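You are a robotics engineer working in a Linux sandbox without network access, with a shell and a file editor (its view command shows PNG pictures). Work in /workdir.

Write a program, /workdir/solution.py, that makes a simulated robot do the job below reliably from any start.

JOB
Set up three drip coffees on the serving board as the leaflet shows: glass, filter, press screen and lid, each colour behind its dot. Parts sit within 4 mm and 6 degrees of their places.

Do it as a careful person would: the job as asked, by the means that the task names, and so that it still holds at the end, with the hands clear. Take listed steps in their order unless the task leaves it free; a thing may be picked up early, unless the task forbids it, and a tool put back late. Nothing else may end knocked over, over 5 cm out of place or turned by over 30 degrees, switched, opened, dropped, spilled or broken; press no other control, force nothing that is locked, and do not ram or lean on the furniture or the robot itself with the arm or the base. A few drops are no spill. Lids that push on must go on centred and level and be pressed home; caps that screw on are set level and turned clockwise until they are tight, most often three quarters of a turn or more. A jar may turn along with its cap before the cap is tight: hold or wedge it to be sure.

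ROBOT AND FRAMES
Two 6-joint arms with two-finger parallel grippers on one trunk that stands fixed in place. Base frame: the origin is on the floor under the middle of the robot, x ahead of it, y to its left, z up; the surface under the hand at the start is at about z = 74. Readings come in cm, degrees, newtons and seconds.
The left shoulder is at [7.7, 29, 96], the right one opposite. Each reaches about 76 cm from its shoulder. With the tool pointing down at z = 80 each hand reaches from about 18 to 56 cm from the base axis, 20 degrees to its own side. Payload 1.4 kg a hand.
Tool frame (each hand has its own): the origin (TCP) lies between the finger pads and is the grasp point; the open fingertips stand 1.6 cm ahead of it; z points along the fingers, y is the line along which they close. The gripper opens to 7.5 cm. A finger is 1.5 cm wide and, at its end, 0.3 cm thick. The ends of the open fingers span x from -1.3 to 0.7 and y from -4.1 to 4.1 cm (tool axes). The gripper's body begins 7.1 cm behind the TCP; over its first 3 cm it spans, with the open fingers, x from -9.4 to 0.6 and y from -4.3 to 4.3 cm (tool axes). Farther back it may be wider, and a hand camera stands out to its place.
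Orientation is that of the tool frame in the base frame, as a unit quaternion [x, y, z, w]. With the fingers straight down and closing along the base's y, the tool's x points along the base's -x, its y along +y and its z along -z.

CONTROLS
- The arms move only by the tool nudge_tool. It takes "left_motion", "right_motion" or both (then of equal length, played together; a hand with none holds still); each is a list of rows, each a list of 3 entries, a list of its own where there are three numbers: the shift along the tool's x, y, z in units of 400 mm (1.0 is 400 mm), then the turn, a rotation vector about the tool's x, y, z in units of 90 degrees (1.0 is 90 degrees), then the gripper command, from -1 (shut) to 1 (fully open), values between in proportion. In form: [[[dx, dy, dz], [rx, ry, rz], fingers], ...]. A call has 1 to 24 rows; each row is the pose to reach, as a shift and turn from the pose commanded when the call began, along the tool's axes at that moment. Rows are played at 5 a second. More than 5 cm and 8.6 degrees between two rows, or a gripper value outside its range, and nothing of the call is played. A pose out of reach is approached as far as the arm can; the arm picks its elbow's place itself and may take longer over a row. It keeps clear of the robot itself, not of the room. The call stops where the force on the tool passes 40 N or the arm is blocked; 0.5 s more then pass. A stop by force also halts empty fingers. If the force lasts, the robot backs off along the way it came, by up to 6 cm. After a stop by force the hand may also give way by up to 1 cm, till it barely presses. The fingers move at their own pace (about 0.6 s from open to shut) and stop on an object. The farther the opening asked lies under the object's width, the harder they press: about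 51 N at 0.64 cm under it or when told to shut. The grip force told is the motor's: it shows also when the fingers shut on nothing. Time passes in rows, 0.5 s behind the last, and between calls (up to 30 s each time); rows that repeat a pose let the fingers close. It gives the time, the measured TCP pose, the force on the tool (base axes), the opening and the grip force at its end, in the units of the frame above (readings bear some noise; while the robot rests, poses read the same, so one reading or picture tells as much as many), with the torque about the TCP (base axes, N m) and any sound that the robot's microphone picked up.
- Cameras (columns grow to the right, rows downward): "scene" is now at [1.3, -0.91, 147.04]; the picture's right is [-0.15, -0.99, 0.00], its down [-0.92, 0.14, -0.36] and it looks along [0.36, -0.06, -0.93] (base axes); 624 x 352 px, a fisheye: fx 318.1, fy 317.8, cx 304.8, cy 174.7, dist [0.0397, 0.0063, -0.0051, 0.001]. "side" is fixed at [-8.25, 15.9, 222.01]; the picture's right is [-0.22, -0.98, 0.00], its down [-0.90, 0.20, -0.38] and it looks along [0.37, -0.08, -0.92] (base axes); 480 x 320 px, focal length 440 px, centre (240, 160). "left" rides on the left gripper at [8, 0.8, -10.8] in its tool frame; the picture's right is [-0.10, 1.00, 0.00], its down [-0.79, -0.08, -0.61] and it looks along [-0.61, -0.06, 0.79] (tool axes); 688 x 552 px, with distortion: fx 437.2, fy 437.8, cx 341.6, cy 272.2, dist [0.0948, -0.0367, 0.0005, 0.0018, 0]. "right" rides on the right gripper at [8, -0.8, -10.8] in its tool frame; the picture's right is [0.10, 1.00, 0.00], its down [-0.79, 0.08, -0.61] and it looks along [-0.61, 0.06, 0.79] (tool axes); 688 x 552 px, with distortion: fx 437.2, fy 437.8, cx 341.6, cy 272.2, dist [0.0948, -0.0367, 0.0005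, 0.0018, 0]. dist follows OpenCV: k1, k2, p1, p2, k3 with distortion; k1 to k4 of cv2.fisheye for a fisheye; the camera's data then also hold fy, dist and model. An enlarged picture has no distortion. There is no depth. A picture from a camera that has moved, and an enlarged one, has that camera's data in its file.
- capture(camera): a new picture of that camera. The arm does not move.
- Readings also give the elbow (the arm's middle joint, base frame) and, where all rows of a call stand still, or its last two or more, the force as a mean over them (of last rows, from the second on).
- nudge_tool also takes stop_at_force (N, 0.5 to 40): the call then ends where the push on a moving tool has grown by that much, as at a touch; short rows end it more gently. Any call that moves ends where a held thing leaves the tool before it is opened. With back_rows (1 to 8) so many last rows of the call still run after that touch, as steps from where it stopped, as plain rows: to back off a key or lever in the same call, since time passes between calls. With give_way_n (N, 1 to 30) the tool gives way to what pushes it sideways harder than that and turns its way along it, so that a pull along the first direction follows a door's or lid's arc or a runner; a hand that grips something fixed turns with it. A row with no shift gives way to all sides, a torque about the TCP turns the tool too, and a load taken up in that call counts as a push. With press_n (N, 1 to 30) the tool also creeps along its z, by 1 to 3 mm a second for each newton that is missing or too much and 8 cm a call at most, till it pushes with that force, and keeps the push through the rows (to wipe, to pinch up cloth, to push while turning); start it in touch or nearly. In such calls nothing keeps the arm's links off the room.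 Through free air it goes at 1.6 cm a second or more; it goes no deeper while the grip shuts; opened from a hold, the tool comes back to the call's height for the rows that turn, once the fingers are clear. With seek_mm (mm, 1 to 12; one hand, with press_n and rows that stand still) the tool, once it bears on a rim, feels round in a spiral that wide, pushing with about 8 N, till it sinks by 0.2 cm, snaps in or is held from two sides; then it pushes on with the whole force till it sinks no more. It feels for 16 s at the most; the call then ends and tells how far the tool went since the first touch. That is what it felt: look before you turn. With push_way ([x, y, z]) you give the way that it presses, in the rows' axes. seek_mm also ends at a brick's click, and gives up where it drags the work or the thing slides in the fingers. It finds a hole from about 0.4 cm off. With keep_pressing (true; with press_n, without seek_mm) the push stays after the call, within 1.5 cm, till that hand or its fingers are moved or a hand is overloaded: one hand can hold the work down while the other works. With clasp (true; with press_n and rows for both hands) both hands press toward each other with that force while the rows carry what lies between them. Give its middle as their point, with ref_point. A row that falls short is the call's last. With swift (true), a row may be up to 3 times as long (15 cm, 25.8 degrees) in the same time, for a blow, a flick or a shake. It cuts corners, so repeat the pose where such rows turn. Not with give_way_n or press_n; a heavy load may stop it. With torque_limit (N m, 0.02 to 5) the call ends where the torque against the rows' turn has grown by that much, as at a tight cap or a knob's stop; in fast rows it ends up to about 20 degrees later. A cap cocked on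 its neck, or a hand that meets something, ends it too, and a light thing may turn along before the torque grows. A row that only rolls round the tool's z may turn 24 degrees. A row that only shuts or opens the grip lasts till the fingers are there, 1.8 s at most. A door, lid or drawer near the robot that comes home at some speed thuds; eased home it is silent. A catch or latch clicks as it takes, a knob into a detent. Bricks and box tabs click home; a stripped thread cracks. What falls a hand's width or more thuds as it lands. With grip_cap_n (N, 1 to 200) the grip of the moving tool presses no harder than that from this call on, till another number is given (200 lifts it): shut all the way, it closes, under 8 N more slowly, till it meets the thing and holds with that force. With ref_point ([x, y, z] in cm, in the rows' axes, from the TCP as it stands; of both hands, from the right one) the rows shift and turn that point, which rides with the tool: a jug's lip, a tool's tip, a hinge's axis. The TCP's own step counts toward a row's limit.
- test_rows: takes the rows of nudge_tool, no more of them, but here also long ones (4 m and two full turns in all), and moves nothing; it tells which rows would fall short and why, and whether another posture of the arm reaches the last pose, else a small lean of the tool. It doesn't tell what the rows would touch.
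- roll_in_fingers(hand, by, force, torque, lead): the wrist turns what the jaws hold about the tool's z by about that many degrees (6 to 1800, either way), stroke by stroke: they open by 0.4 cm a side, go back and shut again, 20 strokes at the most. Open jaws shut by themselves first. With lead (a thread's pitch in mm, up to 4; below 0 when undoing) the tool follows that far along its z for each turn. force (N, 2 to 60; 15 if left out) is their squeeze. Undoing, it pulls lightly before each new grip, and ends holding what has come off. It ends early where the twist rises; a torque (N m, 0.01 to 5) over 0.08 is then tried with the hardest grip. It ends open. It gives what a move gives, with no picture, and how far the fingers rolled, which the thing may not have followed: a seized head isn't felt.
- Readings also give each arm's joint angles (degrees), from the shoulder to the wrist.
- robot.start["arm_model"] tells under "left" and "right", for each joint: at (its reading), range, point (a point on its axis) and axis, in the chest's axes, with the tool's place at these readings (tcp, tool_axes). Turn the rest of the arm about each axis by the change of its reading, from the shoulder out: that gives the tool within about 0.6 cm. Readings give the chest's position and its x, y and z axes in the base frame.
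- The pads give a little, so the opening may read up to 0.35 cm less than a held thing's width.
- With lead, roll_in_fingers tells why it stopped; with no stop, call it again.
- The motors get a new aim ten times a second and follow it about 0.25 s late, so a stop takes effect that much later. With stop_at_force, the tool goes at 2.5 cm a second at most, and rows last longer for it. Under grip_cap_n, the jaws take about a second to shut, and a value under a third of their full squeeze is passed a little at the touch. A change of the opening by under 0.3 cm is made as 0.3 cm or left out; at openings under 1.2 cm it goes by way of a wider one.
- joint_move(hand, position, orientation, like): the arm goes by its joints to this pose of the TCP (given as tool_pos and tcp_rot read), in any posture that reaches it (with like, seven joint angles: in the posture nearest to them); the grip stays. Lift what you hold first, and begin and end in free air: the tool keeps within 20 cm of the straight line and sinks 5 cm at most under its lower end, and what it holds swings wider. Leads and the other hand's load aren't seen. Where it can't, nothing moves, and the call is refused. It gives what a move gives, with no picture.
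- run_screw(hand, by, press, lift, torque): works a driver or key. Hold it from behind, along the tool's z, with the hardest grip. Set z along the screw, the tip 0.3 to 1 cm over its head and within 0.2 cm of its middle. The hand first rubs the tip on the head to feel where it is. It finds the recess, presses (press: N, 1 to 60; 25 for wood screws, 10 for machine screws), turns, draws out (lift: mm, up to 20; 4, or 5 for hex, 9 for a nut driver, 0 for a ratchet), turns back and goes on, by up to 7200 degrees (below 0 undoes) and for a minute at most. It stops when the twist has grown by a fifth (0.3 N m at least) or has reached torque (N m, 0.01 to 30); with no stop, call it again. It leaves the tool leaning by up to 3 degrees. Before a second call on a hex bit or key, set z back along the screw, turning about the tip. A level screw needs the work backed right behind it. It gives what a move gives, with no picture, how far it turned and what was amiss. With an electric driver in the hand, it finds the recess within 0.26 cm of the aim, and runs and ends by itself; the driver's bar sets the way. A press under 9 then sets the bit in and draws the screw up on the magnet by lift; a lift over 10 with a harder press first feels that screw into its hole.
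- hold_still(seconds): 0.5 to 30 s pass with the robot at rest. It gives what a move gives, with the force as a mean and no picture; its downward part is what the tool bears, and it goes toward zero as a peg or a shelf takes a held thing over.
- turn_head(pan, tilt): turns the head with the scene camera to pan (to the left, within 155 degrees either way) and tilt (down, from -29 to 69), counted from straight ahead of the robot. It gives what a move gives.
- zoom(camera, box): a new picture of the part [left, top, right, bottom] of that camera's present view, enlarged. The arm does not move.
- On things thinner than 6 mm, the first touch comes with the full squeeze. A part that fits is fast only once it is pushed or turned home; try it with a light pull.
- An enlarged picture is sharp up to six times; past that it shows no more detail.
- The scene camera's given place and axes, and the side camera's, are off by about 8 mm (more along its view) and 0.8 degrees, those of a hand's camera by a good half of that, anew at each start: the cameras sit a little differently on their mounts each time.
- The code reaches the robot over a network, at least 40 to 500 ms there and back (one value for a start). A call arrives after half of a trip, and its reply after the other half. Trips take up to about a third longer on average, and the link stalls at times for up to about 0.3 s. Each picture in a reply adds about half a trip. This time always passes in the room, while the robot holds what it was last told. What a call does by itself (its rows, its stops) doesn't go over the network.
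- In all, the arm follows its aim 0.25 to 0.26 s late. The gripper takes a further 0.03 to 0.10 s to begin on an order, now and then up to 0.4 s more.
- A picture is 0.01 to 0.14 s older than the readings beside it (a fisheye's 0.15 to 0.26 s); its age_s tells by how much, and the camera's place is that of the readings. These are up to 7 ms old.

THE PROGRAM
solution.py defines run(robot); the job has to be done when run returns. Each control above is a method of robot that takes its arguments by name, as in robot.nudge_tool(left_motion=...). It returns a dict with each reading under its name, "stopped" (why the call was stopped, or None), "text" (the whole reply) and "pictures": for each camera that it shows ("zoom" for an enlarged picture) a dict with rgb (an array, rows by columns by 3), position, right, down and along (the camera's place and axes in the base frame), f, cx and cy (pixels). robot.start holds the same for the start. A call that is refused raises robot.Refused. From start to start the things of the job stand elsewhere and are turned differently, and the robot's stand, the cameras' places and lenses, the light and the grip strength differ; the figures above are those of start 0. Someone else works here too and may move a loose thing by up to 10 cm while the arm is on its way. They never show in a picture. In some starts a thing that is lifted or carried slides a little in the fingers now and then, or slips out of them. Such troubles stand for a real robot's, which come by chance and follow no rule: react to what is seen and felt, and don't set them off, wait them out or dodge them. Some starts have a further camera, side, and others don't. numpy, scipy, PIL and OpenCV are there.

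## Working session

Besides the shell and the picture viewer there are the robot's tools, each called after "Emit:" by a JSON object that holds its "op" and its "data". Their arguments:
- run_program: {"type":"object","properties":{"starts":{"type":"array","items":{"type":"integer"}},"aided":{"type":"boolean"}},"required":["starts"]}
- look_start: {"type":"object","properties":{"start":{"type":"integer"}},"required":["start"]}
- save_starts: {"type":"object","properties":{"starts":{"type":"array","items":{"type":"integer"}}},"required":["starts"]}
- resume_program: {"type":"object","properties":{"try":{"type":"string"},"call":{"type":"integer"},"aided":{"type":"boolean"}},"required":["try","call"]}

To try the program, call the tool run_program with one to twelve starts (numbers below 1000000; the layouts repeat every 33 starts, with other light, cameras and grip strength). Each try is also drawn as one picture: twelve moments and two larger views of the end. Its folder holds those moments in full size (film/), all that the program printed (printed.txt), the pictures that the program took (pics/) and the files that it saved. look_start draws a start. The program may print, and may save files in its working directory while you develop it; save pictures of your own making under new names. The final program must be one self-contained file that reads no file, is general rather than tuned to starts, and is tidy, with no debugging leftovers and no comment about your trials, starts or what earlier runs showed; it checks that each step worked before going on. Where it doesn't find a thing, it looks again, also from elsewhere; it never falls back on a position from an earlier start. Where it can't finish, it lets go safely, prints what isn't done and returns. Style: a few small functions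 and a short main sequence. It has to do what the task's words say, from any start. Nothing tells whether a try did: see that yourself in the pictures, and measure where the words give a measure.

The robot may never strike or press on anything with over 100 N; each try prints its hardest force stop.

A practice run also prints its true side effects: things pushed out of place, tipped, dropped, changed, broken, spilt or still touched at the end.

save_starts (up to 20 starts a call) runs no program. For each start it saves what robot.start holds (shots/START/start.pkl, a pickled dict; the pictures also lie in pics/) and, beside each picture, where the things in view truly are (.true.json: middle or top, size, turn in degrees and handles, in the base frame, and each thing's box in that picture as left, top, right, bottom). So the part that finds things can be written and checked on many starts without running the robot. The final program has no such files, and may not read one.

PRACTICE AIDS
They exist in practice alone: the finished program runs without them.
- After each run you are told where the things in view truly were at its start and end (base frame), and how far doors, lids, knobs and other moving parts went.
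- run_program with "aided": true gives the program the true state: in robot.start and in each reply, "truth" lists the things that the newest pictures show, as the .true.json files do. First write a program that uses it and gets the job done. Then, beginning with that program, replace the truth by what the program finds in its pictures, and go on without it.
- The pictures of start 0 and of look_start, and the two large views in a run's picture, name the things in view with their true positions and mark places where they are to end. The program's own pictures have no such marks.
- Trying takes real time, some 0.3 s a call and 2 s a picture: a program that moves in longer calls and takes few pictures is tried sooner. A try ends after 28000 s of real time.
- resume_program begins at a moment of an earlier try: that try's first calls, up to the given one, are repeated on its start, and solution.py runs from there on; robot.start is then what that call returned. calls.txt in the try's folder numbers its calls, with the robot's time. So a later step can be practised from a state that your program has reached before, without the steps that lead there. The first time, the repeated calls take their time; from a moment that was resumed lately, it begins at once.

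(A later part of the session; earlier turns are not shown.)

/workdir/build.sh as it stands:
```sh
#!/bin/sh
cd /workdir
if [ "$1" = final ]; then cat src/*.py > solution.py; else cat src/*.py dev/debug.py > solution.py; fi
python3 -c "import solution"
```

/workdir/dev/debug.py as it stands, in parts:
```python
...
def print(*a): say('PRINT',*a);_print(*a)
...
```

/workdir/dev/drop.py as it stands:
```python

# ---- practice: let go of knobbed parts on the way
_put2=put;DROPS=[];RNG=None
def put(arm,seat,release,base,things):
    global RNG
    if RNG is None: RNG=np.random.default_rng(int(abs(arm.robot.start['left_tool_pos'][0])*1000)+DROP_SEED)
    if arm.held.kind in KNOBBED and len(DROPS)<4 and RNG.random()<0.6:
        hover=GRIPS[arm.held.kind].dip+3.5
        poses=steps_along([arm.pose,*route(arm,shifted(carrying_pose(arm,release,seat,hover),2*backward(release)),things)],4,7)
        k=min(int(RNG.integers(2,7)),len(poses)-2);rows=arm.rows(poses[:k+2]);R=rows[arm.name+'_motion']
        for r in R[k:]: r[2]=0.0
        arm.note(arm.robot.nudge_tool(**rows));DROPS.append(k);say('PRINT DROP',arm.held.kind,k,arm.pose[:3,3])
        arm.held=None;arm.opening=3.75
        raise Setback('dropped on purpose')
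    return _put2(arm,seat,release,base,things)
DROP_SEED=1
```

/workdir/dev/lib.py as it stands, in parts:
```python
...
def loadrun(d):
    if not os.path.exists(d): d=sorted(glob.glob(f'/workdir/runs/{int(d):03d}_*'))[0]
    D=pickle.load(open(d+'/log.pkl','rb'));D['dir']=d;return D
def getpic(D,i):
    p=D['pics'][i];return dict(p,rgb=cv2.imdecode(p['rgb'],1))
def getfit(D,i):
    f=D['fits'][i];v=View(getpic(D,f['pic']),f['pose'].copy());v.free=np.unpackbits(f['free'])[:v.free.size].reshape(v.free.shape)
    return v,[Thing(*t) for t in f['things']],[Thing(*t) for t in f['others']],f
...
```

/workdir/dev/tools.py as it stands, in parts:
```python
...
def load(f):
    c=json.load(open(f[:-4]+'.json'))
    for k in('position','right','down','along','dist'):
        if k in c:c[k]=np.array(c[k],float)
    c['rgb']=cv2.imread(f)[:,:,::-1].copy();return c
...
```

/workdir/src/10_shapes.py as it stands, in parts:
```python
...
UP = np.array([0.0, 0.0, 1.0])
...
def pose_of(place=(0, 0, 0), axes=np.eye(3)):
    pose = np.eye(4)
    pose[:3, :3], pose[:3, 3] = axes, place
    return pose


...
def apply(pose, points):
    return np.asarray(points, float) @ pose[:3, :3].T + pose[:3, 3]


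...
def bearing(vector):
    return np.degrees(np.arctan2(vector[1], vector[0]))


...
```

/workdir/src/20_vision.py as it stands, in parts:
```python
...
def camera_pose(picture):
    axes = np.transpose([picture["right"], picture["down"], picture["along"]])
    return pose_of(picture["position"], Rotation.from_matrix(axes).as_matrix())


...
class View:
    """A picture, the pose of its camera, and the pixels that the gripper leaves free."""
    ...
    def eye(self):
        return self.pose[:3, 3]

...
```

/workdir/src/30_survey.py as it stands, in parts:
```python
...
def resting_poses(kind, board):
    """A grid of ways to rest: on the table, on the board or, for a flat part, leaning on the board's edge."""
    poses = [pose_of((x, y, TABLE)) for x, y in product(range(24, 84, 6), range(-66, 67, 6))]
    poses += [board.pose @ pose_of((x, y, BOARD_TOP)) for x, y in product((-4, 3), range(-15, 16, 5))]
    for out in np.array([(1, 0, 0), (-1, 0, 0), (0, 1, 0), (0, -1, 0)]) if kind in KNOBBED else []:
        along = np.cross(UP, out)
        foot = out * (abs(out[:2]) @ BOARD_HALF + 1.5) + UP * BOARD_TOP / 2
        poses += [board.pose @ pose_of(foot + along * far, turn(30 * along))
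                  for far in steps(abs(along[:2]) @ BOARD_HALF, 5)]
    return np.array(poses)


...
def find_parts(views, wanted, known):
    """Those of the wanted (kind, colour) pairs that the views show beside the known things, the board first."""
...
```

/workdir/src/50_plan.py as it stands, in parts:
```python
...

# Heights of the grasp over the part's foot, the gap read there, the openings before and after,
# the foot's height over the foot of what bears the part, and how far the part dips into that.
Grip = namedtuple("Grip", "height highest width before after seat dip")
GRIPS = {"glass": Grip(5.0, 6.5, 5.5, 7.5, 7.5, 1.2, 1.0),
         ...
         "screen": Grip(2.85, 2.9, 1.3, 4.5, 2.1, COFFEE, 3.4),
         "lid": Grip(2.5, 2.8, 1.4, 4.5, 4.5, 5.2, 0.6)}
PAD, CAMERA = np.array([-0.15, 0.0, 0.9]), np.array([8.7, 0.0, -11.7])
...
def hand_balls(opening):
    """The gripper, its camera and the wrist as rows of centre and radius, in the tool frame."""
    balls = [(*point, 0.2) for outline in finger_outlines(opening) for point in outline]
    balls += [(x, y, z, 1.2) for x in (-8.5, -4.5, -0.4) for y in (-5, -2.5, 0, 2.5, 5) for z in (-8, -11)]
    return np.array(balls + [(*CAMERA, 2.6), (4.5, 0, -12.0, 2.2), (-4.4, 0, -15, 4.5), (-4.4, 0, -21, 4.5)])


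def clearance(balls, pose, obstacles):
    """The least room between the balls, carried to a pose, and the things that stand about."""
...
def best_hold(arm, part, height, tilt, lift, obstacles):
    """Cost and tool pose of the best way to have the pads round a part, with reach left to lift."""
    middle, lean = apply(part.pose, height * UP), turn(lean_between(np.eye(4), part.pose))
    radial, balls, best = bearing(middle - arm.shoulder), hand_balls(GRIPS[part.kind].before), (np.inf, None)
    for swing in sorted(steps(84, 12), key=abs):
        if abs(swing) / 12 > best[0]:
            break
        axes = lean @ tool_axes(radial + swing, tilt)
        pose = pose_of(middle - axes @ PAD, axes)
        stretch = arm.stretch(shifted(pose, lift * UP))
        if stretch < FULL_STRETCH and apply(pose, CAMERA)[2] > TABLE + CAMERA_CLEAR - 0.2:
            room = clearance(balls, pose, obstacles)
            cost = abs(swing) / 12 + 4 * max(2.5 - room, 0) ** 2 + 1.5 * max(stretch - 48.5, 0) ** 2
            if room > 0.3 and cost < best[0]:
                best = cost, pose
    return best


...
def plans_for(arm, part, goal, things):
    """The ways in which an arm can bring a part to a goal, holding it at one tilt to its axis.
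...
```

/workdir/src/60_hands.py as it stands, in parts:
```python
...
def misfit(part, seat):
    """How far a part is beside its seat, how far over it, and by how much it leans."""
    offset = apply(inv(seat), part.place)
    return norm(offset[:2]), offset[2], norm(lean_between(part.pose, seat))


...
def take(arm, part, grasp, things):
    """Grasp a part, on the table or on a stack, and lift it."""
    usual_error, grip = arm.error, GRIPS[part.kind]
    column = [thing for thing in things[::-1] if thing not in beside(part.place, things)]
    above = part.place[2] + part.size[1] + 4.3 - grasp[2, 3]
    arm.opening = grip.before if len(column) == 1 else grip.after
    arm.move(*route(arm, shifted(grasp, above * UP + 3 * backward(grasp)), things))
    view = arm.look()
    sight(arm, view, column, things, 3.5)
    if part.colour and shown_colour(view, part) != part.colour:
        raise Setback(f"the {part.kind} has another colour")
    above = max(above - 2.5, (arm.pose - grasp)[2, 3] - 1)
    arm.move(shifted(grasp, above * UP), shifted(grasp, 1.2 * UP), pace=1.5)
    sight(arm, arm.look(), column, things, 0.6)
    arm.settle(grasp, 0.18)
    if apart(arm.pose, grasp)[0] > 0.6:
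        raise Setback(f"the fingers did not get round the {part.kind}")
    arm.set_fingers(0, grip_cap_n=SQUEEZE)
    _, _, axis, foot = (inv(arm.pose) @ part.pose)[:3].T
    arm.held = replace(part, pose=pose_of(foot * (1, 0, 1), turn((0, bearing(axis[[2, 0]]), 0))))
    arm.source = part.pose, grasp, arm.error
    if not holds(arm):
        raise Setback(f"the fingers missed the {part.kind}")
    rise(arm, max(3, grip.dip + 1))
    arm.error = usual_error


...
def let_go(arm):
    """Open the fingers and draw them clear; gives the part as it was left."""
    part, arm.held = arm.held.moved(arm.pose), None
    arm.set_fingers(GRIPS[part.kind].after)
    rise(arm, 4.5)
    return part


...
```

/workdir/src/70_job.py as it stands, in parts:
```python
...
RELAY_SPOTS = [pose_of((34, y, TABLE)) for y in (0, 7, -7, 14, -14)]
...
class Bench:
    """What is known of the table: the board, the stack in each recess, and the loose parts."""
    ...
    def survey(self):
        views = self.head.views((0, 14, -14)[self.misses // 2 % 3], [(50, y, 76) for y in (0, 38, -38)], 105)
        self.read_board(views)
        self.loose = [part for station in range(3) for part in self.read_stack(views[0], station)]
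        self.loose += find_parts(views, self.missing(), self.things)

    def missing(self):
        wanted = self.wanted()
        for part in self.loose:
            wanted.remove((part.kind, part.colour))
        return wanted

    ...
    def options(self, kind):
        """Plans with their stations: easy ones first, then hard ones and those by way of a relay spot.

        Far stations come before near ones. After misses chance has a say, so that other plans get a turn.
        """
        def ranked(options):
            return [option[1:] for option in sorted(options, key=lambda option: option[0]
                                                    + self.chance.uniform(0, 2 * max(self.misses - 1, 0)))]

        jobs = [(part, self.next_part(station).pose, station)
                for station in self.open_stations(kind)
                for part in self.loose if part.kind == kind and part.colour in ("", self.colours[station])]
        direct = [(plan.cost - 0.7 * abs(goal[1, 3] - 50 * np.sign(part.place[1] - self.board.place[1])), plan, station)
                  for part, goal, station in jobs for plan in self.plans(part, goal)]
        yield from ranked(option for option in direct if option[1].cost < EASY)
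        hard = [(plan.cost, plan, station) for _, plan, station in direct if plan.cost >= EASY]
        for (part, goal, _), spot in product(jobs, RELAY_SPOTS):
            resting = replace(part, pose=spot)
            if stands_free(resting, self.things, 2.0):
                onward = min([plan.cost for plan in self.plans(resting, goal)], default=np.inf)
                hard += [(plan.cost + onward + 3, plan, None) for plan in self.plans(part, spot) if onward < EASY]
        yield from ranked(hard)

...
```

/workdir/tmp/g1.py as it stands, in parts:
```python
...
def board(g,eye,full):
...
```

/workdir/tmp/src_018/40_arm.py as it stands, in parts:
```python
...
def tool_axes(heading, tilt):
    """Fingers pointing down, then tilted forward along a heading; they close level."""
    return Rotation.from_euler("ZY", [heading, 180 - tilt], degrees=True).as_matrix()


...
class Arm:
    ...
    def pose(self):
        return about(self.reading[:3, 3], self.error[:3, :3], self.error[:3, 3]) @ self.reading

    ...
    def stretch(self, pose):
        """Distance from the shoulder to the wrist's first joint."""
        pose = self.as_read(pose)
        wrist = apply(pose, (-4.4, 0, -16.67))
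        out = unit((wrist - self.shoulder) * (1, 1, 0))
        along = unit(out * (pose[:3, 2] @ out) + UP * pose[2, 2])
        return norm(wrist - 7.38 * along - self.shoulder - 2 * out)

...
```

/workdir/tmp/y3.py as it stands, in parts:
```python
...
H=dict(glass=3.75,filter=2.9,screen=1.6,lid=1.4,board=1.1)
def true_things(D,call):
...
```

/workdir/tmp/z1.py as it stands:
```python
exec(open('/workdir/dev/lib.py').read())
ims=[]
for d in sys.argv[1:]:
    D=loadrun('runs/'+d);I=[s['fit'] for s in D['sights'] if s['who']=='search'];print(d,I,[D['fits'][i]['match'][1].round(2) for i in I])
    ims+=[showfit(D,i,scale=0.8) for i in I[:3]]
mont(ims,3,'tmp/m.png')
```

```bash
cd /workdir; sed -i 's/plan.cost - 0.7 \* abs/plan.cost - 1.3 * abs/' src/70_job.py; python3 dev/plansim.py | grep -E "R|\(([5-9]|1[0-9])\)"
cat > tmp/a6.py <<'E'
# replay all head surveys of an aided run, compare the loose parts with the truth
exec(open('/workdir/tmp/y3.py').read().split('def samples')[0])
import types
from multiprocessing import Pool
def surveys(D):
    z=[i for i,p in enumerate(D['pics']) if 'dist' not in p];return [z[k:k+3] for k in range(0,len(z),3)]
def one(d):
    D=loadrun(d);o=[];n=0
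    B=Bench(types.SimpleNamespace(start=pickle.load(open(f'shots/0/start.pkl','rb'))))
    for S in surveys(D):
        P=[getpic(D,i) for i in S];B.head.views=lambda *a:[View(p,camera_pose(p)@B.head.mount) for p in P]
        B.survey();n+=1
        TT=[];TB=None
        for p in P:
            TB,T=true_things(D,p['call']);TT+=T
        toT=TB.pose@inv(B.board.pose);bad=[]
        for p in B.loose:
            m=apply(toT@p.pose,H[p.kind]*UP);e=min([norm(apply(t.pose,H[t.kind]*UP)-m) for t in TT if t.kind==p.kind],default=99);lean=misfit(p,np.eye(4))[2]
            if e>1.3 or lean>8: bad.append(f'{p.kind} {m.round(1)} err {e:.1f} lean {lean:.0f}')
        if bad or B.missing(): o.append(f"{d[5:]} call {P[0]['call']} {[len(s) for s in B.stacks]} missing {B.missing()} {bad}")
    return '\n'.join(o+[f'{d[5:]} surveys {n}'])
for o in Pool(2).imap(one,sorted(glob.glob(f'runs/{sys.argv[1]}*'))):print(o)
E
time python3 tmp/a6.py 019
```

```text
 5 [54.  7.] | r2:27(0) l1:27(0) l0:30(0) | l2:36(1) l1:27(0) lR:54(13) l0:27(0) | l0:36(3) l1:42(4) r2:33(1) | r1:42(4) r2:30(0) rR:36(1) l0:27(0)  t1
 8 [49.  2.] | r2:27(0) l1:27(0) l0:27(0) | l1:27(0) l0:27(0) l2:42(9) | l0:33(1) r1:30(0) r2:27(0) | r0:42(4) r1:30(0) r2:27(0)  t1
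 9 [49. -8.] | r2:27(0) l1:30(0) l0:30(0) | r2:42(9) l1:30(2) l0:27(0) | r0:30(0) r1:27(0) r2:27(0) | r0:30(0) r1:27(0) r2:27(0)  t1
10 [49. -8.] | r2:27(0) l1:30(0) l0:27(1) | l1:36(2) l0:27(0) lR:27(0) r2:27(0) | r0:30(0) r1:27(0) r2:30(5) | r0:30(0) r1:36(2) r2:27(0)  t1
13 [49. -5.] | r2:30(1) l1:27(0) l0:27(3) | l2:42(5) l1:30(0) l0:27(0) | r0:33(1) r1:27(0) r2:24(0) | r0:39(2) r1:27(0) r2:27(0)  t1
14 [49. -8.] | r2:27(0) l1:30(0) l0:27(0) | l1:33(1) l0:33(2) lR:27(0) r2:27(0) | r0:30(0) r1:27(0) r2:27(0) | r0:30(0) r1:27(0) r2:36(1)  t1
15 [49. 12.] | l2:27(0) l1:27(0) l0:27(0) | l2:27(0) l1:27(0) l0:27(0) | l0:27(0) r1:42(4) r2:30(0) | r1:42(5) r2:27(0) rR:27(0) l0:27(0)  t1
16 [49. -8.] | r2:27(0) l1:30(0) l0:27(0) | r2:42(4) l1:36(1) l0:36(1) | r0:30(0) r1:27(0) r2:24(13) | r0:30(0) r1:27(0) r2:27(0)  t1
17 [54.  7.] | r2:27(0) l1:27(0) l0:27(0) | l2:36(1) l0:42(5) lR:48(8) l1:27(2) | l0:27(0) l1:36(3) r2:30(0) | r1:42(4) r2:36(2) rR:30(0) l0:27(0)  t1
18 [49.  2.] | l2:30(0) l1:24(0) l0:27(3) | l2:33(1) l1:27(0) l0:27(0) | l0:27(1) r1:30(0) r2:27(0) | r0:42(4) r1:42(5) r2:27(0)  t1
25 [54. -3.] | r2:39(2) l1:33(1) l0:27(0) | l1:33(3) l0:27(0) lR:27(0) r2:27(0) | l0:30(0) r1:33(1) r2:36(5) | r0:42(4) r1:30(1) r2:27(0)  t1
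27 [54. -3.] | r2:27(0) l1:33(1) l0:27(0) | l1:33(3) l0:27(0) lR:27(0) r2:27(0) | r0:42(4) r1:33(1) r2:27(0) | r0:42(12) r1:30(1) r2:27(0)  t1
30 [54. -3.] | r2:27(0) l1:33(1) l0:27(0) | l1:33(1) l0:27(0) lR:27(0) r2:27(0) | r0:42(4) r1:33(1) r2:27(0) | r0:42(4) r1:30(1) r2:33(1)  t1
31 [49. -8.] | r2:27(0) l1:30(0) l0:27(0) | l1:33(1) l0:27(0) lR:27(0) r2:27(0) | r0:30(0) r1:27(0) r2:27(0) | r1:27(0) r2:27(0) rR:48(8) l0:27(0)  t1
32 [49.  2.] | r2:30(0) l1:27(0) l0:27(0) | l2:33(3) l1:27(0) l0:27(0) | l0:27(0) r1:30(0) r2:36(6) | r0:42(4) r1:30(0) r2:27(0)  t1
019_start0 surveys 9
019_start1 surveys 8
019_start2 surveys 9
019_start3 call 234 [3, 3, 2] missing [] ['screen [ 53.2 -16.1  76.5] err 0.1 lean 35']
019_start3 call 246 [3, 3, 2] missing [] ['screen [ 53.2 -16.1  76.5] err 0.1 lean 35']
019_start3 call 260 [3, 3, 2] missing [] ['screen [ 53.1 -16.1  76.4] err 0.1 lean 34']
019_start3 call 273 [3, 3, 2] missing [] ['screen [ 53.2 -16.1  76.4] err 0.1 lean 35']
019_start3 call 287 [3, 3, 2] missing [] ['screen [ 53.2 -16.1  76.5] err 0.1 lean 35']
019_start3 surveys 10
019_start4 call 217 [3, 2, 2] missing [('screen', '')] []
019_start4 call 228 [3, 2, 2] missing [('screen', '')] []
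019_start4 surveys 9
019_start5 surveys 14
019_start6 surveys 7
019_start7 surveys 9
019_start8 call 237 [3, 2, 2] missing [] ['screen [ 51.5 -15.5  76.4] err 0.4 lean 33']
019_start8 call 246 [3, 3, 2] missing [] ['screen [ 51.5 -15.5  76.4] err 0.4 lean 33']
019_start8 call 259 [3, 3, 2] missing [] ['screen [ 51.4 -15.8  76.4] err 0.3 lean 39']
019_start8 call 271 [3, 3, 2] missing [] ['screen [ 51.4 -15.8  76.4] err 0.3 lean 39']
019_start8 call 284 [3, 3, 2] missing [] ['screen [ 51.  -15.5  76.4] err 0.4 lean 34']
019_start8 surveys 10
019_start9 call 181 [2, 2, 2] missing [] ['screen [ 47.2 -25.5  76.4] err 0.3 lean 35']
019_start9 call 196 [2, 2, 2] missing [] ['screen [ 47.2 -25.5  76.4] err 0.3 lean 35']
019_start9 call 209 [2, 2, 2] missing [] ['screen [ 47.2 -25.5  76.5] err 0.3 lean 35']
019_start9 call 248 [3, 2, 2] missing [] ['screen [ 47.2 -25.5  76.4] err 0.3 lean 35']
019_start9 call 278 [3, 3, 2] missing [] ['screen [ 47.2 -25.5  76.4] err 0.3 lean 35']
019_start9 call 289 [3, 3, 2] missing [] ['screen [ 47.2 -25.5  76.4] err 0.3 lean 35']
019_start9 call 298 [3, 3, 2] missing [] ['screen [ 47.2 -25.5  76.4] err 0.3 lean 35']
019_start9 call 311 [3, 3, 2] missing [] ['screen [ 47.1 -25.5  76.4] err 0.3 lean 35']
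019_start9 call 323 [3, 3, 2] missing [] ['screen [ 47.1 -25.5  76.4] err 0.3 lean 35']
019_start9 call 336 [3, 3, 2] missing [] ['screen [ 47.2 -25.5  76.4] err 0.3 lean 35']
019_start9 surveys 14
real	5m42.790s
user	10m18.531s
sys	0m1.542s
```

```bash
cd /workdir; sed -i 's/(abs(out\[:2\]) @ BOARD_HALF + 1.5) + UP \* BOARD_TOP \/ 2/(abs(out[:2]) @ BOARD_HALF + 1.4) + 1.2 * UP/; s/turn(30 \* along)/turn(34 * along)/' src/30_survey.py; grep -n "34 \* along" -B3 src/30_survey.py; ./build.sh; for s in 3 4 8 9; do grep -B1 "PRINT DROP" runs/019_start$s/out.txt | cut -c1-60 | grep -v "^--" | paste - -; echo; done
```

```text
65-    for out in np.array([(1, 0, 0), (-1, 0, 0), (0, 1, 0), (0, -1, 0)]) if kind in KNOBBED else []:
66-        along = np.cross(UP, out)
67-        foot = out * (abs(out[:2]) @ BOARD_HALF + 1.4) + 1.2 * UP
68:        poses += [board.pose @ pose_of(foot + along * far, turn(34 * along))
185 t303 r rows 5 [ 46.15 -17.63  93.56] F [ 3.7  1.7 -0.1] 	PRINT DROP screen 3 [ 45.91 -18.91  92.8 ]
217 t356 r rows 5 [ 55.27 -17.76  91.46] F [-7.5 -1.7 -1.3] 	PRINT DROP screen 3 [ 55.01 -19.07  90.57]
230 t382 r rows 7 [ 50.66 -13.01  95.58] F [4.4 1.5 1.7] gap	PRINT DROP screen 5 [ 50.4  -14.32  94.69]

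172 t290 r rows 4 [ 38.55 -23.28  85.62] F [-3.6 -0.6 -0.9] 	PRINT DROP screen 2 [ 37.98 -22.92  85.57]
215 t379 r rows 7 [ 54.98 -10.65  94.47] F [6.4 2.9 1.4] gap	PRINT DROP screen 5 [ 54.61 -10.37  94.4 ]

220 t394 r rows 5 [ 51.18 -16.19  93.9 ] F [-0.9  0.7 -2.3] 	PRINT DROP screen 3 [ 50.84 -16.43  93.12]
233 t423 r rows 7 [ 49.85 -13.04  95.6 ] F [6.1 3.1 1.2] gap	PRINT DROP screen 5 [ 49.51 -13.28  94.82]

179 t285 r rows 7 [ 46.89 -21.01  95.72] F [-3.5 -1.3 -1.2] 	PRINT DROP screen 5 [ 46.76 -21.72  95.45]
192 t308 r rows 5 [ 37.19 -27.69  86.06] F [-3.1 -0.3 -0.7] 	PRINT DROP screen 3 [ 37.06 -28.4   85.79]
207 t332 r rows 4 [ 37.8  -25.86  85.35] F [-3.8 -1.2 -0.2] 	PRINT DROP screen 2 [ 37.67 -26.57  85.08]
244 t394 r rows 5 [ 52.79 -26.12  94.09] F [-2.6 -0.3 -2.4] 	PRINT DROP screen 3 [ 52.84 -27.2   93.67]
```

Emit:
{"op": "resume_program", "data": {"try": "019_start3", "call": 231, "aided": true}}

```text
start 3: the program ran to its end; ended at 608 s after 143 calls; force stops 0; side effects: none; picture: runs/020_start3/film.png
truly, at the start (base frame, cm): coffee glass middle [35.2, 15.9, 77.8], turned -51.0 degrees; coffee filter middle [42.2, 44.5, 76.9], turned -83.0 degrees; press screen middle [33.1, -19.7, 75.6], turned -71.0 degrees; filter lid middle [43.1, -34.3, 75.4], turned -115.0 degrees; coffee glass middle [53.1, 23.6, 77.8], turned -90.0 degrees; coffee filter middle [55.3, 34.4, 76.9], turned -36.0 degrees; press screen middle [60.6, -22.2, 75.6], turned -109.0 degrees; filter lid middle [54.2, -33.2, 75.4], turned -100.0 degrees; coffee glass middle [40.4, 34.3, 77.8], turned 21.0 degrees; coffee filter middle [55.4, 47.2, 76.9], turned -68.0 degrees; press screen middle [46.5, -26.1, 75.6], turned -78.0 degrees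; filter lid middle [50.0, -45.1, 75.4], turned -129.0 degrees; serving board middle [48.7, 2.0, 75.1], turned -90.0 degrees; leaflet middle [78.0, 14.7, 87.3], turned -108.0 degrees
truly, at the end (base frame, cm): coffee glass middle [49.7, -8.5, 79.0], turned -86.0 degrees; coffee filter middle [49.7, 12.4, 85.0], turned -128.0 degrees; filter lid middle [49.8, 12.4, 88.7], turned -62.0 degrees; coffee glass middle [49.7, 12.6, 79.0], turned -104.0 degrees; coffee filter middle [49.7, 2.3, 85.0], turned -73.0 degrees; press screen middle [49.6, -8.4, 86.1], turned -91.0 degrees; filter lid middle [49.7, 2.3, 88.7], turned -64.0 degrees; coffee glass middle [49.7, 2.2, 79.0], turned -20.0 degrees; coffee filter middle [49.6, -8.5, 85.0], turned -153.0 degrees; press screen middle [49.8, 2.3, 86.1], turned -44.0 degrees; filter lid middle [49.7, -8.5, 88.7], turned -81.0 degrees
calls 143 pics 54 cpu 33
```

Emit:
{"op": "resume_program", "data": {"try": "019_start9", "call": 180, "aided": true}}

```text
start 9: the program ran to its end; ended at 495 s after 145 calls; force stops 0; side effects: none; picture: runs/021_start9/film.png
truly, at the start (base frame, cm): coffee glass middle [35.2, 14.5, 77.8], turned -115.0 degrees; coffee filter middle [39.7, 34.6, 76.9], turned -91.0 degrees; press screen middle [47.1, -32.3, 75.6], turned -92.0 degrees; filter lid middle [35.7, -47.7, 75.4], turned -103.0 degrees; coffee glass middle [62.0, 13.3, 77.8], turned -94.0 degrees; coffee filter middle [46.3, 22.2, 76.9], turned -91.0 degrees; press screen middle [54.6, -29.8, 75.6], turned -71.0 degrees; filter lid middle [43.9, -41.8, 75.4], turned -87.0 degrees; coffee glass middle [52.5, 13.2, 77.8], turned -101.0 degrees; coffee filter middle [51.1, 40.6, 76.9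], turned -116.0 degrees; press screen middle [34.7, -36.5, 75.6], turned -56.0 degrees; filter lid middle [48.7, -56.5, 75.4], turned 48.0 degrees; serving board middle [48.7, -8.0, 75.1], turned -90.0 degrees
truly, at the end (base frame, cm): coffee glass middle [49.7, -18.4, 79.0], turned -153.0 degrees; coffee filter middle [49.8, 2.4, 85.0], turned -130.0 degrees; press screen middle [50.0, -18.4, 86.1], turned -63.0 degrees; filter lid middle [49.7, 2.5, 88.7], turned -32.0 degrees; coffee glass middle [49.7, -8.1, 79.0], turned -117.0 degrees; coffee filter middle [49.7, -8.0, 85.0], turned -121.0 degrees; press screen middle [49.8, -7.9, 86.1], turned -45.0 degrees; filter lid middle [49.8, -8.0, 88.7], turned -44.0 degrees; coffee glass middle [49.8, 2.3, 79.0], turned -113.0 degrees; coffee filter middle [49.8, -18.3, 85.0], turned 151.0 degrees; press screen middle [49.8, 2.6, 86.1], turned -2.0 degrees; filter lid middle [49.9, -18.3, 88.7], turned 96.0 degrees
calls 145 pics 48 cpu 30
```

Emit:
{"op": "resume_program", "data": {"try": "019_start4", "call": 216, "aided": true}}

```text
start 4: the program ran to its end; ended at 677 s after 106 calls; force stops 0; side effects: none; picture: runs/022_start4/film.png
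truly, at the start (base frame, cm): coffee glass middle [31.4, 21.2, 77.8], turned -108.0 degrees; coffee filter middle [45.6, 45.0, 76.9], turned -98.0 degrees; press screen middle [32.8, -20.9, 75.6], turned -94.0 degrees; filter lid middle [45.3, -28.3, 75.4], turned -69.0 degrees; coffee glass middle [47.8, 22.9, 77.8], turned -73.0 degrees; coffee filter middle [53.6, 33.9, 76.9], turned -98.0 degrees; press screen middle [61.1, -16.8, 75.6], turned 112.0 degrees; filter lid middle [67.8, -28.5, 75.4], turned -80.0 degrees; coffee glass middle [38.8, 32.0, 77.8], turned -72.0 degrees; coffee filter middle [65.7, 44.8, 76.9], turned -80.0 degrees; press screen middle [36.9, -29.9, 75.6], turned -72.0 degrees; filter lid middle [45.1, -38.3, 75.4], turned -86.0 degrees; serving board middle [48.7, 2.0, 75.1], turned -90.0 degrees
truly, at the end (base frame, cm): coffee glass middle [49.7, -8.5, 79.0], turned -146.0 degrees; coffee filter middle [49.7, 12.4, 85.0], turned -142.0 degrees; press screen middle [49.8, 12.4, 86.1], turned -54.0 degrees; filter lid middle [45.3, -28.3, 75.4], turned -69.0 degrees; coffee glass middle [49.8, 12.5, 79.0], turned -85.0 degrees; coffee filter middle [49.7, 1.9, 85.0], turned -136.0 degrees; press screen middle [57.0, -13.2, 75.6], turned 116.0 degrees; filter lid middle [67.8, -28.5, 75.4], turned -80.0 degrees; coffee glass middle [49.7, 1.8, 79.0], turned -109.0 degrees; coffee filter middle [49.6, -8.5, 85.0], turned -136.0 degrees; press screen middle [49.8, 1.9, 86.1], turned -38.0 degrees; filter lid middle [45.1, -38.3, 75.4], turned -86.0 degrees
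Looking again: no screen is found within reach.
Looking again: no screen is found within reach.
Looking again: no screen is found within reach.
Looking again: no screen is found within reach.
Looking again: no screen is found within reach.
Looking again: no screen is found within reach.
Looking again: no screen is found within reach.
Not done: red lid, yellow lid, screen, blue lid
calls 106 pics 51 cpu 87
```

```bash
cd /workdir; grep -E "TAKE|PUT|release|placed|PRINT|SURVEY|SHORT" runs/020_start3/out.txt | head -8 | cut -c1-200; grep -E "TAKE|PUT|PRINT|SURVEY|SHORT" runs/022_start4/out.txt | head -8 | cut -c1-200;  python3 tmp/z1.py 022_start4
```

```text
SURVEY [47.94  1.27 74.  ] [3, 3, 2] [array([ 0.12, -0.1 ]), array([0.15, 0.27]), array([-0.01,  0.01])] missing [] off-table [('screen', array([ 52.49, -15.81,  75.21]), 35)]
TAKE right screen  [ 52.49 -15.81  75.21] tilt 49 head 54
PUT [49.01 -9.23 84.5 ] head 26
  at release [0.05 0.04 0.06] [ 0.2 -0.3  0. ] 
  placed [-0.15  0.03  0.06] [-0.6  1.  -0. ]
SURVEY [47.94  1.26 74.  ] [3, 3, 3] [array([ 0.11, -0.17]), array([0.15, 0.26]), array([0.01, 0.21])] missing [] off-table []
TAKE right lid red [ 42.57 -35.09  74.  ] tilt 39 head -8
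PUT [48.86 11.76 87.3 ] head 44
SURVEY [48.06  2.33 74.  ] [3, 2, 2] [array([ 0.22, -0.13]), array([ 0.09, -0.02]), array([0.  , 0.01])] missing [('screen', '')] off-table []
TAKE right screen  [ 37.22 -27.48  74.  ] tilt 27 head 5
PUT [49.06  2.34 84.5 ] head 37
PRINT Looking again: no screen is found within reach.
SURVEY [48.01  2.3  74.02] [3, 3, 2] [array([ 0.23, -0.18]), array([ 0.14, -0.07]), array([0.03, 0.01])] missing [('screen', '')] off-table []
PRINT Looking again: no screen is found within reach.
SURVEY [48.11  2.18 74.02] [3, 3, 2] [array([ 0.23, -0.18]), array([ 0.15, -0.06]), array([0.02, 0.  ])] missing [('screen', '')] off-table []
PRINT Looking again: no screen is found within reach.
022_start4 [42, 43, 72, 73, 102, 103, 132, 133, 134, 163, 164, 165, 194, 195, 196, 225, 226, 227] [np.float64(0.64), np.float64(0.55), np.float64(0.65), np.float64(0.54), np.float64(0.64), np.float64(0.52), np.float64(0.65), np.float64(0.64), np.float64(0.54), np.float64(0.52), np.float64(0.64), np.float64(0.54), np.float64(0.64), np.float64(0.63), np.float64(0.54), np.float64(0.54), np.float64(0.64), np.float64(0.52)]
```

View /workdir/tmp/m.png

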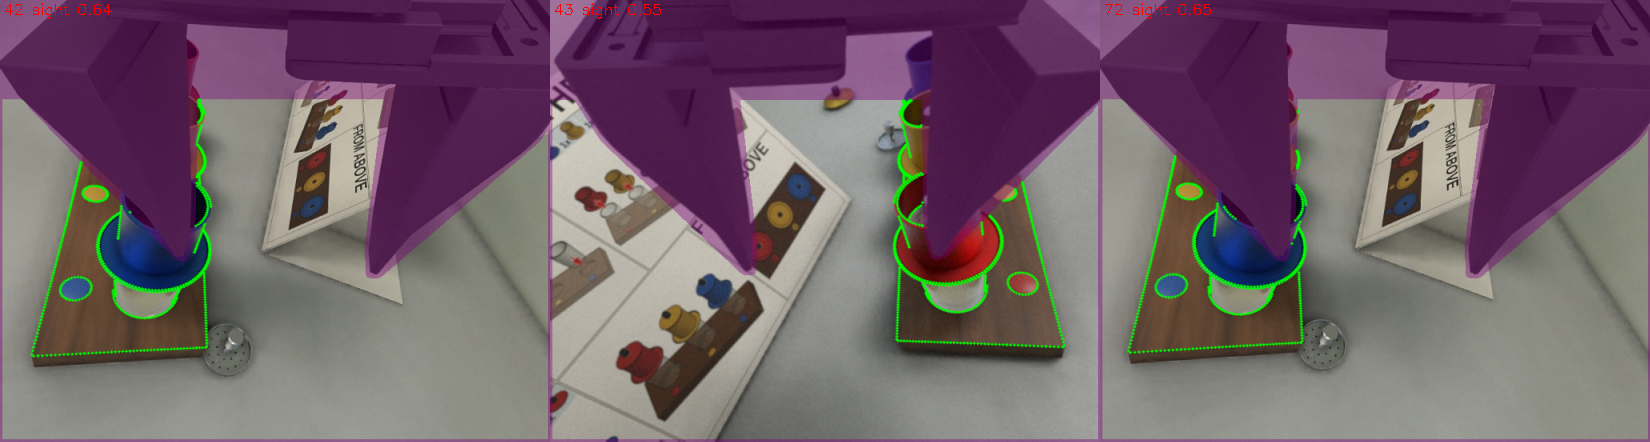

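```bash
cd /workdir; cat > tmp/a7.py <<'E'
exec(open('/workdir/dev/lib.py').read())
import types
D=loadrun('runs/022_start4')
v,T,O,f=getfit(D,42);v.pose=inv(f['match'][0])@v.pose;known=[T[-1]]+T[:-1]+O
P=find_parts([v],[('screen','')],known);print([p.place for p in P])
B=Bench(types.SimpleNamespace(start=pickle.load(open(f'shots/0/start.pkl','rb'))))
p=P[0];goal=T[-1].pose@pose_of((1,-10.5,10.5))
for g in [goal]+RELAY_SPOTS[:1]:
  print([(round(pl.cost),round(np.degrees(np.arccos(-pl.grasp[2,2]))),round(bearing(pl.grasp[:3,2]))) for pl in plans_for(B.arms[1],p,g,known)])
arm=B.arms[1];m=apply(p.pose,2.85*UP)
for tilt in range(6,60,6):
    o=''
    for h in range(-30,100,10):
        ax=tool_axes(h,tilt);pose=pose_of(m-ax@PAD,ax);o+='%5.1f/%2.0f'%(clearance(hand_balls(4.5),pose,known),arm.stretch(pose))
    print('%2d'%tilt,o)
E
python3 tmp/a7.py
```

```text
[array([ 56.52, -12.85,  74.  ])]
[]
[]
 6  -2.0/53 -2.0/53 -1.3/53  0.2/53  0.9/53  0.4/53 -0.1/53 -0.2/53 -0.3/53 -0.2/53 -0.2/53 -0.9/53 -1.2/52
12  -2.6/51 -2.0/51 -1.3/51 -0.2/51  0.4/51 -0.1/51 -0.4/51 -0.5/51 -0.3/51 -0.2/51 -0.4/51 -0.8/51 -1.1/51
18  -2.6/49 -2.2/49 -1.6/48 -0.1/48 -0.7/48 -0.9/48 -0.9/48 -0.6/48 -0.2/49 -0.2/49 -0.4/49 -0.4/50 -1.2/51
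24  -2.2/48 -2.2/47 -1.3/46 -1.2/46 -1.2/45 -1.2/45 -1.2/46 -0.6/46 -0.2/46 -0.3/47 -0.2/48 -0.6/49 -0.7/50
30  -2.2/46 -2.2/45 -1.9/44 -1.2/43 -1.2/43 -1.2/43 -1.2/43 -1.2/43 -0.3/44 -0.2/45 -0.2/46 -0.3/48 -0.3/49
36  -2.2/44 -2.2/43 -1.4/42 -1.2/41 -1.2/40 -1.2/40 -1.2/41 -1.0/41 -0.3/42 -0.2/43 -0.2/45 -0.2/47 -0.2/49
42  -2.2/43 -2.0/41 -1.2/40 -1.2/39 -1.2/38 -1.2/38 -1.2/38 -0.6/39  0.0/40 -0.2/42 -0.2/43 -0.2/46 -0.2/48
48  -2.1/42 -1.8/39 -1.7/38 -1.2/37 -1.2/36 -1.2/36 -1.2/36 -0.5/37  0.1/38 -0.2/40 -0.2/42 -0.2/45 -0.2/48
54  -2.8/40 -2.8/38 -2.3/36 -1.2/35 -1.2/34 -1.2/34 -1.2/34 -0.2/35 -1.7/36 -1.2/38 -0.2/41 -0.2/44 -0.2/48
```

```bash
cd /workdir; python3 - <<'E'
s=open('src/50_plan.py').read()
s=s.replace('''# Heights of the grasp over the part's foot, the gap read there, the openings before and after,
# the foot's height over the foot of what bears the part, and how far the part dips into that.
Grip = namedtuple("Grip", "height highest width before after seat dip")''','''# Heights of the grasp over the part's foot, the gap read there, the openings with and without room to spare,
# the foot's height over the foot of what bears the part, and how far the part dips into that.
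Grip = namedtuple("Grip", "height highest width wide narrow seat dip")''').replace("Grip(2.5, 2.8, 1.4, 4.5, 4.5,","Grip(2.5, 2.8, 1.4, 4.5, 3.6,").replace("GRIPS[part.kind].before","GRIPS[part.kind].narrow")
open('src/50_plan.py','w').write(s)
s=open('src/60_hands.py').read()
s=s.replace('''    arm.opening = grip.before if len(column) == 1 else grip.after
''','''    room = clearance(hand_balls(grip.wide), grasp, [thing for thing in things if thing is not part])
    arm.opening = grip.wide if room > 1 else grip.narrow
''').replace("GRIPS[part.kind].after","GRIPS[part.kind].narrow")
open('src/60_hands.py','w').write(s)
E
./build.sh; python3 tmp/a7.py | head -3
```

```text
[array([ 56.52, -12.85,  74.  ])]
[(25, 36, 91), (22, 39, 91), (23, 42, 91)]
[(25, 36, 91), (22, 39, 91), (23, 42, 91), (25, 45, 91), (27, 48, 91), (29, 51, 91), (32, 54, 91), (35, 57, 91)]
```

Emit:
{"op": "resume_program", "data": {"try": "019_start4", "call": 216, "aided": true}}

```text
start 4: the program ran to its end; ended at 575 s after 124 calls; force stops 0; side effects: none; picture: runs/023_start4/film.png
truly, at the start (base frame, cm): coffee glass middle [31.4, 21.2, 77.8], turned -108.0 degrees; coffee filter middle [45.6, 45.0, 76.9], turned -98.0 degrees; press screen middle [32.8, -20.9, 75.6], turned -94.0 degrees; filter lid middle [45.3, -28.3, 75.4], turned -69.0 degrees; coffee glass middle [47.8, 22.9, 77.8], turned -73.0 degrees; coffee filter middle [53.6, 33.9, 76.9], turned -98.0 degrees; press screen middle [61.1, -16.8, 75.6], turned 112.0 degrees; filter lid middle [67.8, -28.5, 75.4], turned -80.0 degrees; coffee glass middle [38.8, 32.0, 77.8], turned -72.0 degrees; coffee filter middle [65.7, 44.8, 76.9], turned -80.0 degrees; press screen middle [36.9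, -29.9, 75.6], turned -72.0 degrees; filter lid middle [45.1, -38.3, 75.4], turned -86.0 degrees; serving board middle [48.7, 2.0, 75.1], turned -90.0 degrees
truly, at the end (base frame, cm): coffee glass middle [49.7, -8.5, 79.0], turned -146.0 degrees; coffee filter middle [49.7, 12.5, 85.0], turned -142.0 degrees; press screen middle [49.8, 12.4, 86.1], turned -54.0 degrees; filter lid middle [49.6, 12.5, 88.7], turned -29.0 degrees; coffee glass middle [49.8, 12.5, 79.0], turned -85.0 degrees; coffee filter middle [49.8, 2.0, 85.0], turned -136.0 degrees; filter lid middle [49.9, 1.9, 88.7], turned -43.0 degrees; coffee glass middle [49.7, 1.8, 79.0], turned -109.0 degrees; coffee filter middle [49.8, -8.4, 85.0], turned -136.0 degrees; press screen middle [49.9, 2.0, 86.1], turned -37.0 degrees; filter lid middle [49.9, -8.3, 88.7], turned -47.0 degrees
calls 124 pics 43 cpu 30
```

```bash
cd /workdir; grep -E "TAKE|PUT|release|placed|PRINT|SURVEY|SHORT" runs/023_start4/out.txt | sed -n 6,11p | cut -c1-200; cp -r src tmp/src_024; ./build.sh; cat dev/drop.py >> solution.py
```

```text
TAKE right screen  [ 56.61 -12.92  74.  ] tilt 39 head 91
PUT [49.26 -8.25 84.5 ] head 27
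  at release [-0.08 -0.01  0.03] [0.2 0.1 0. ] 
  placed [ 0.09  0.12 -0.03] [0.2 0.  0. ]
SURVEY [48.09  2.21 74.02] [3, 3, 3] [array([ 0.22, -0.13]), array([ 0.28, -0.1 ]), array([0.17, 0.28])] missing [] off-table []
TAKE right lid red [ 45.1  -28.08  74.  ] tilt 42 head 3
```

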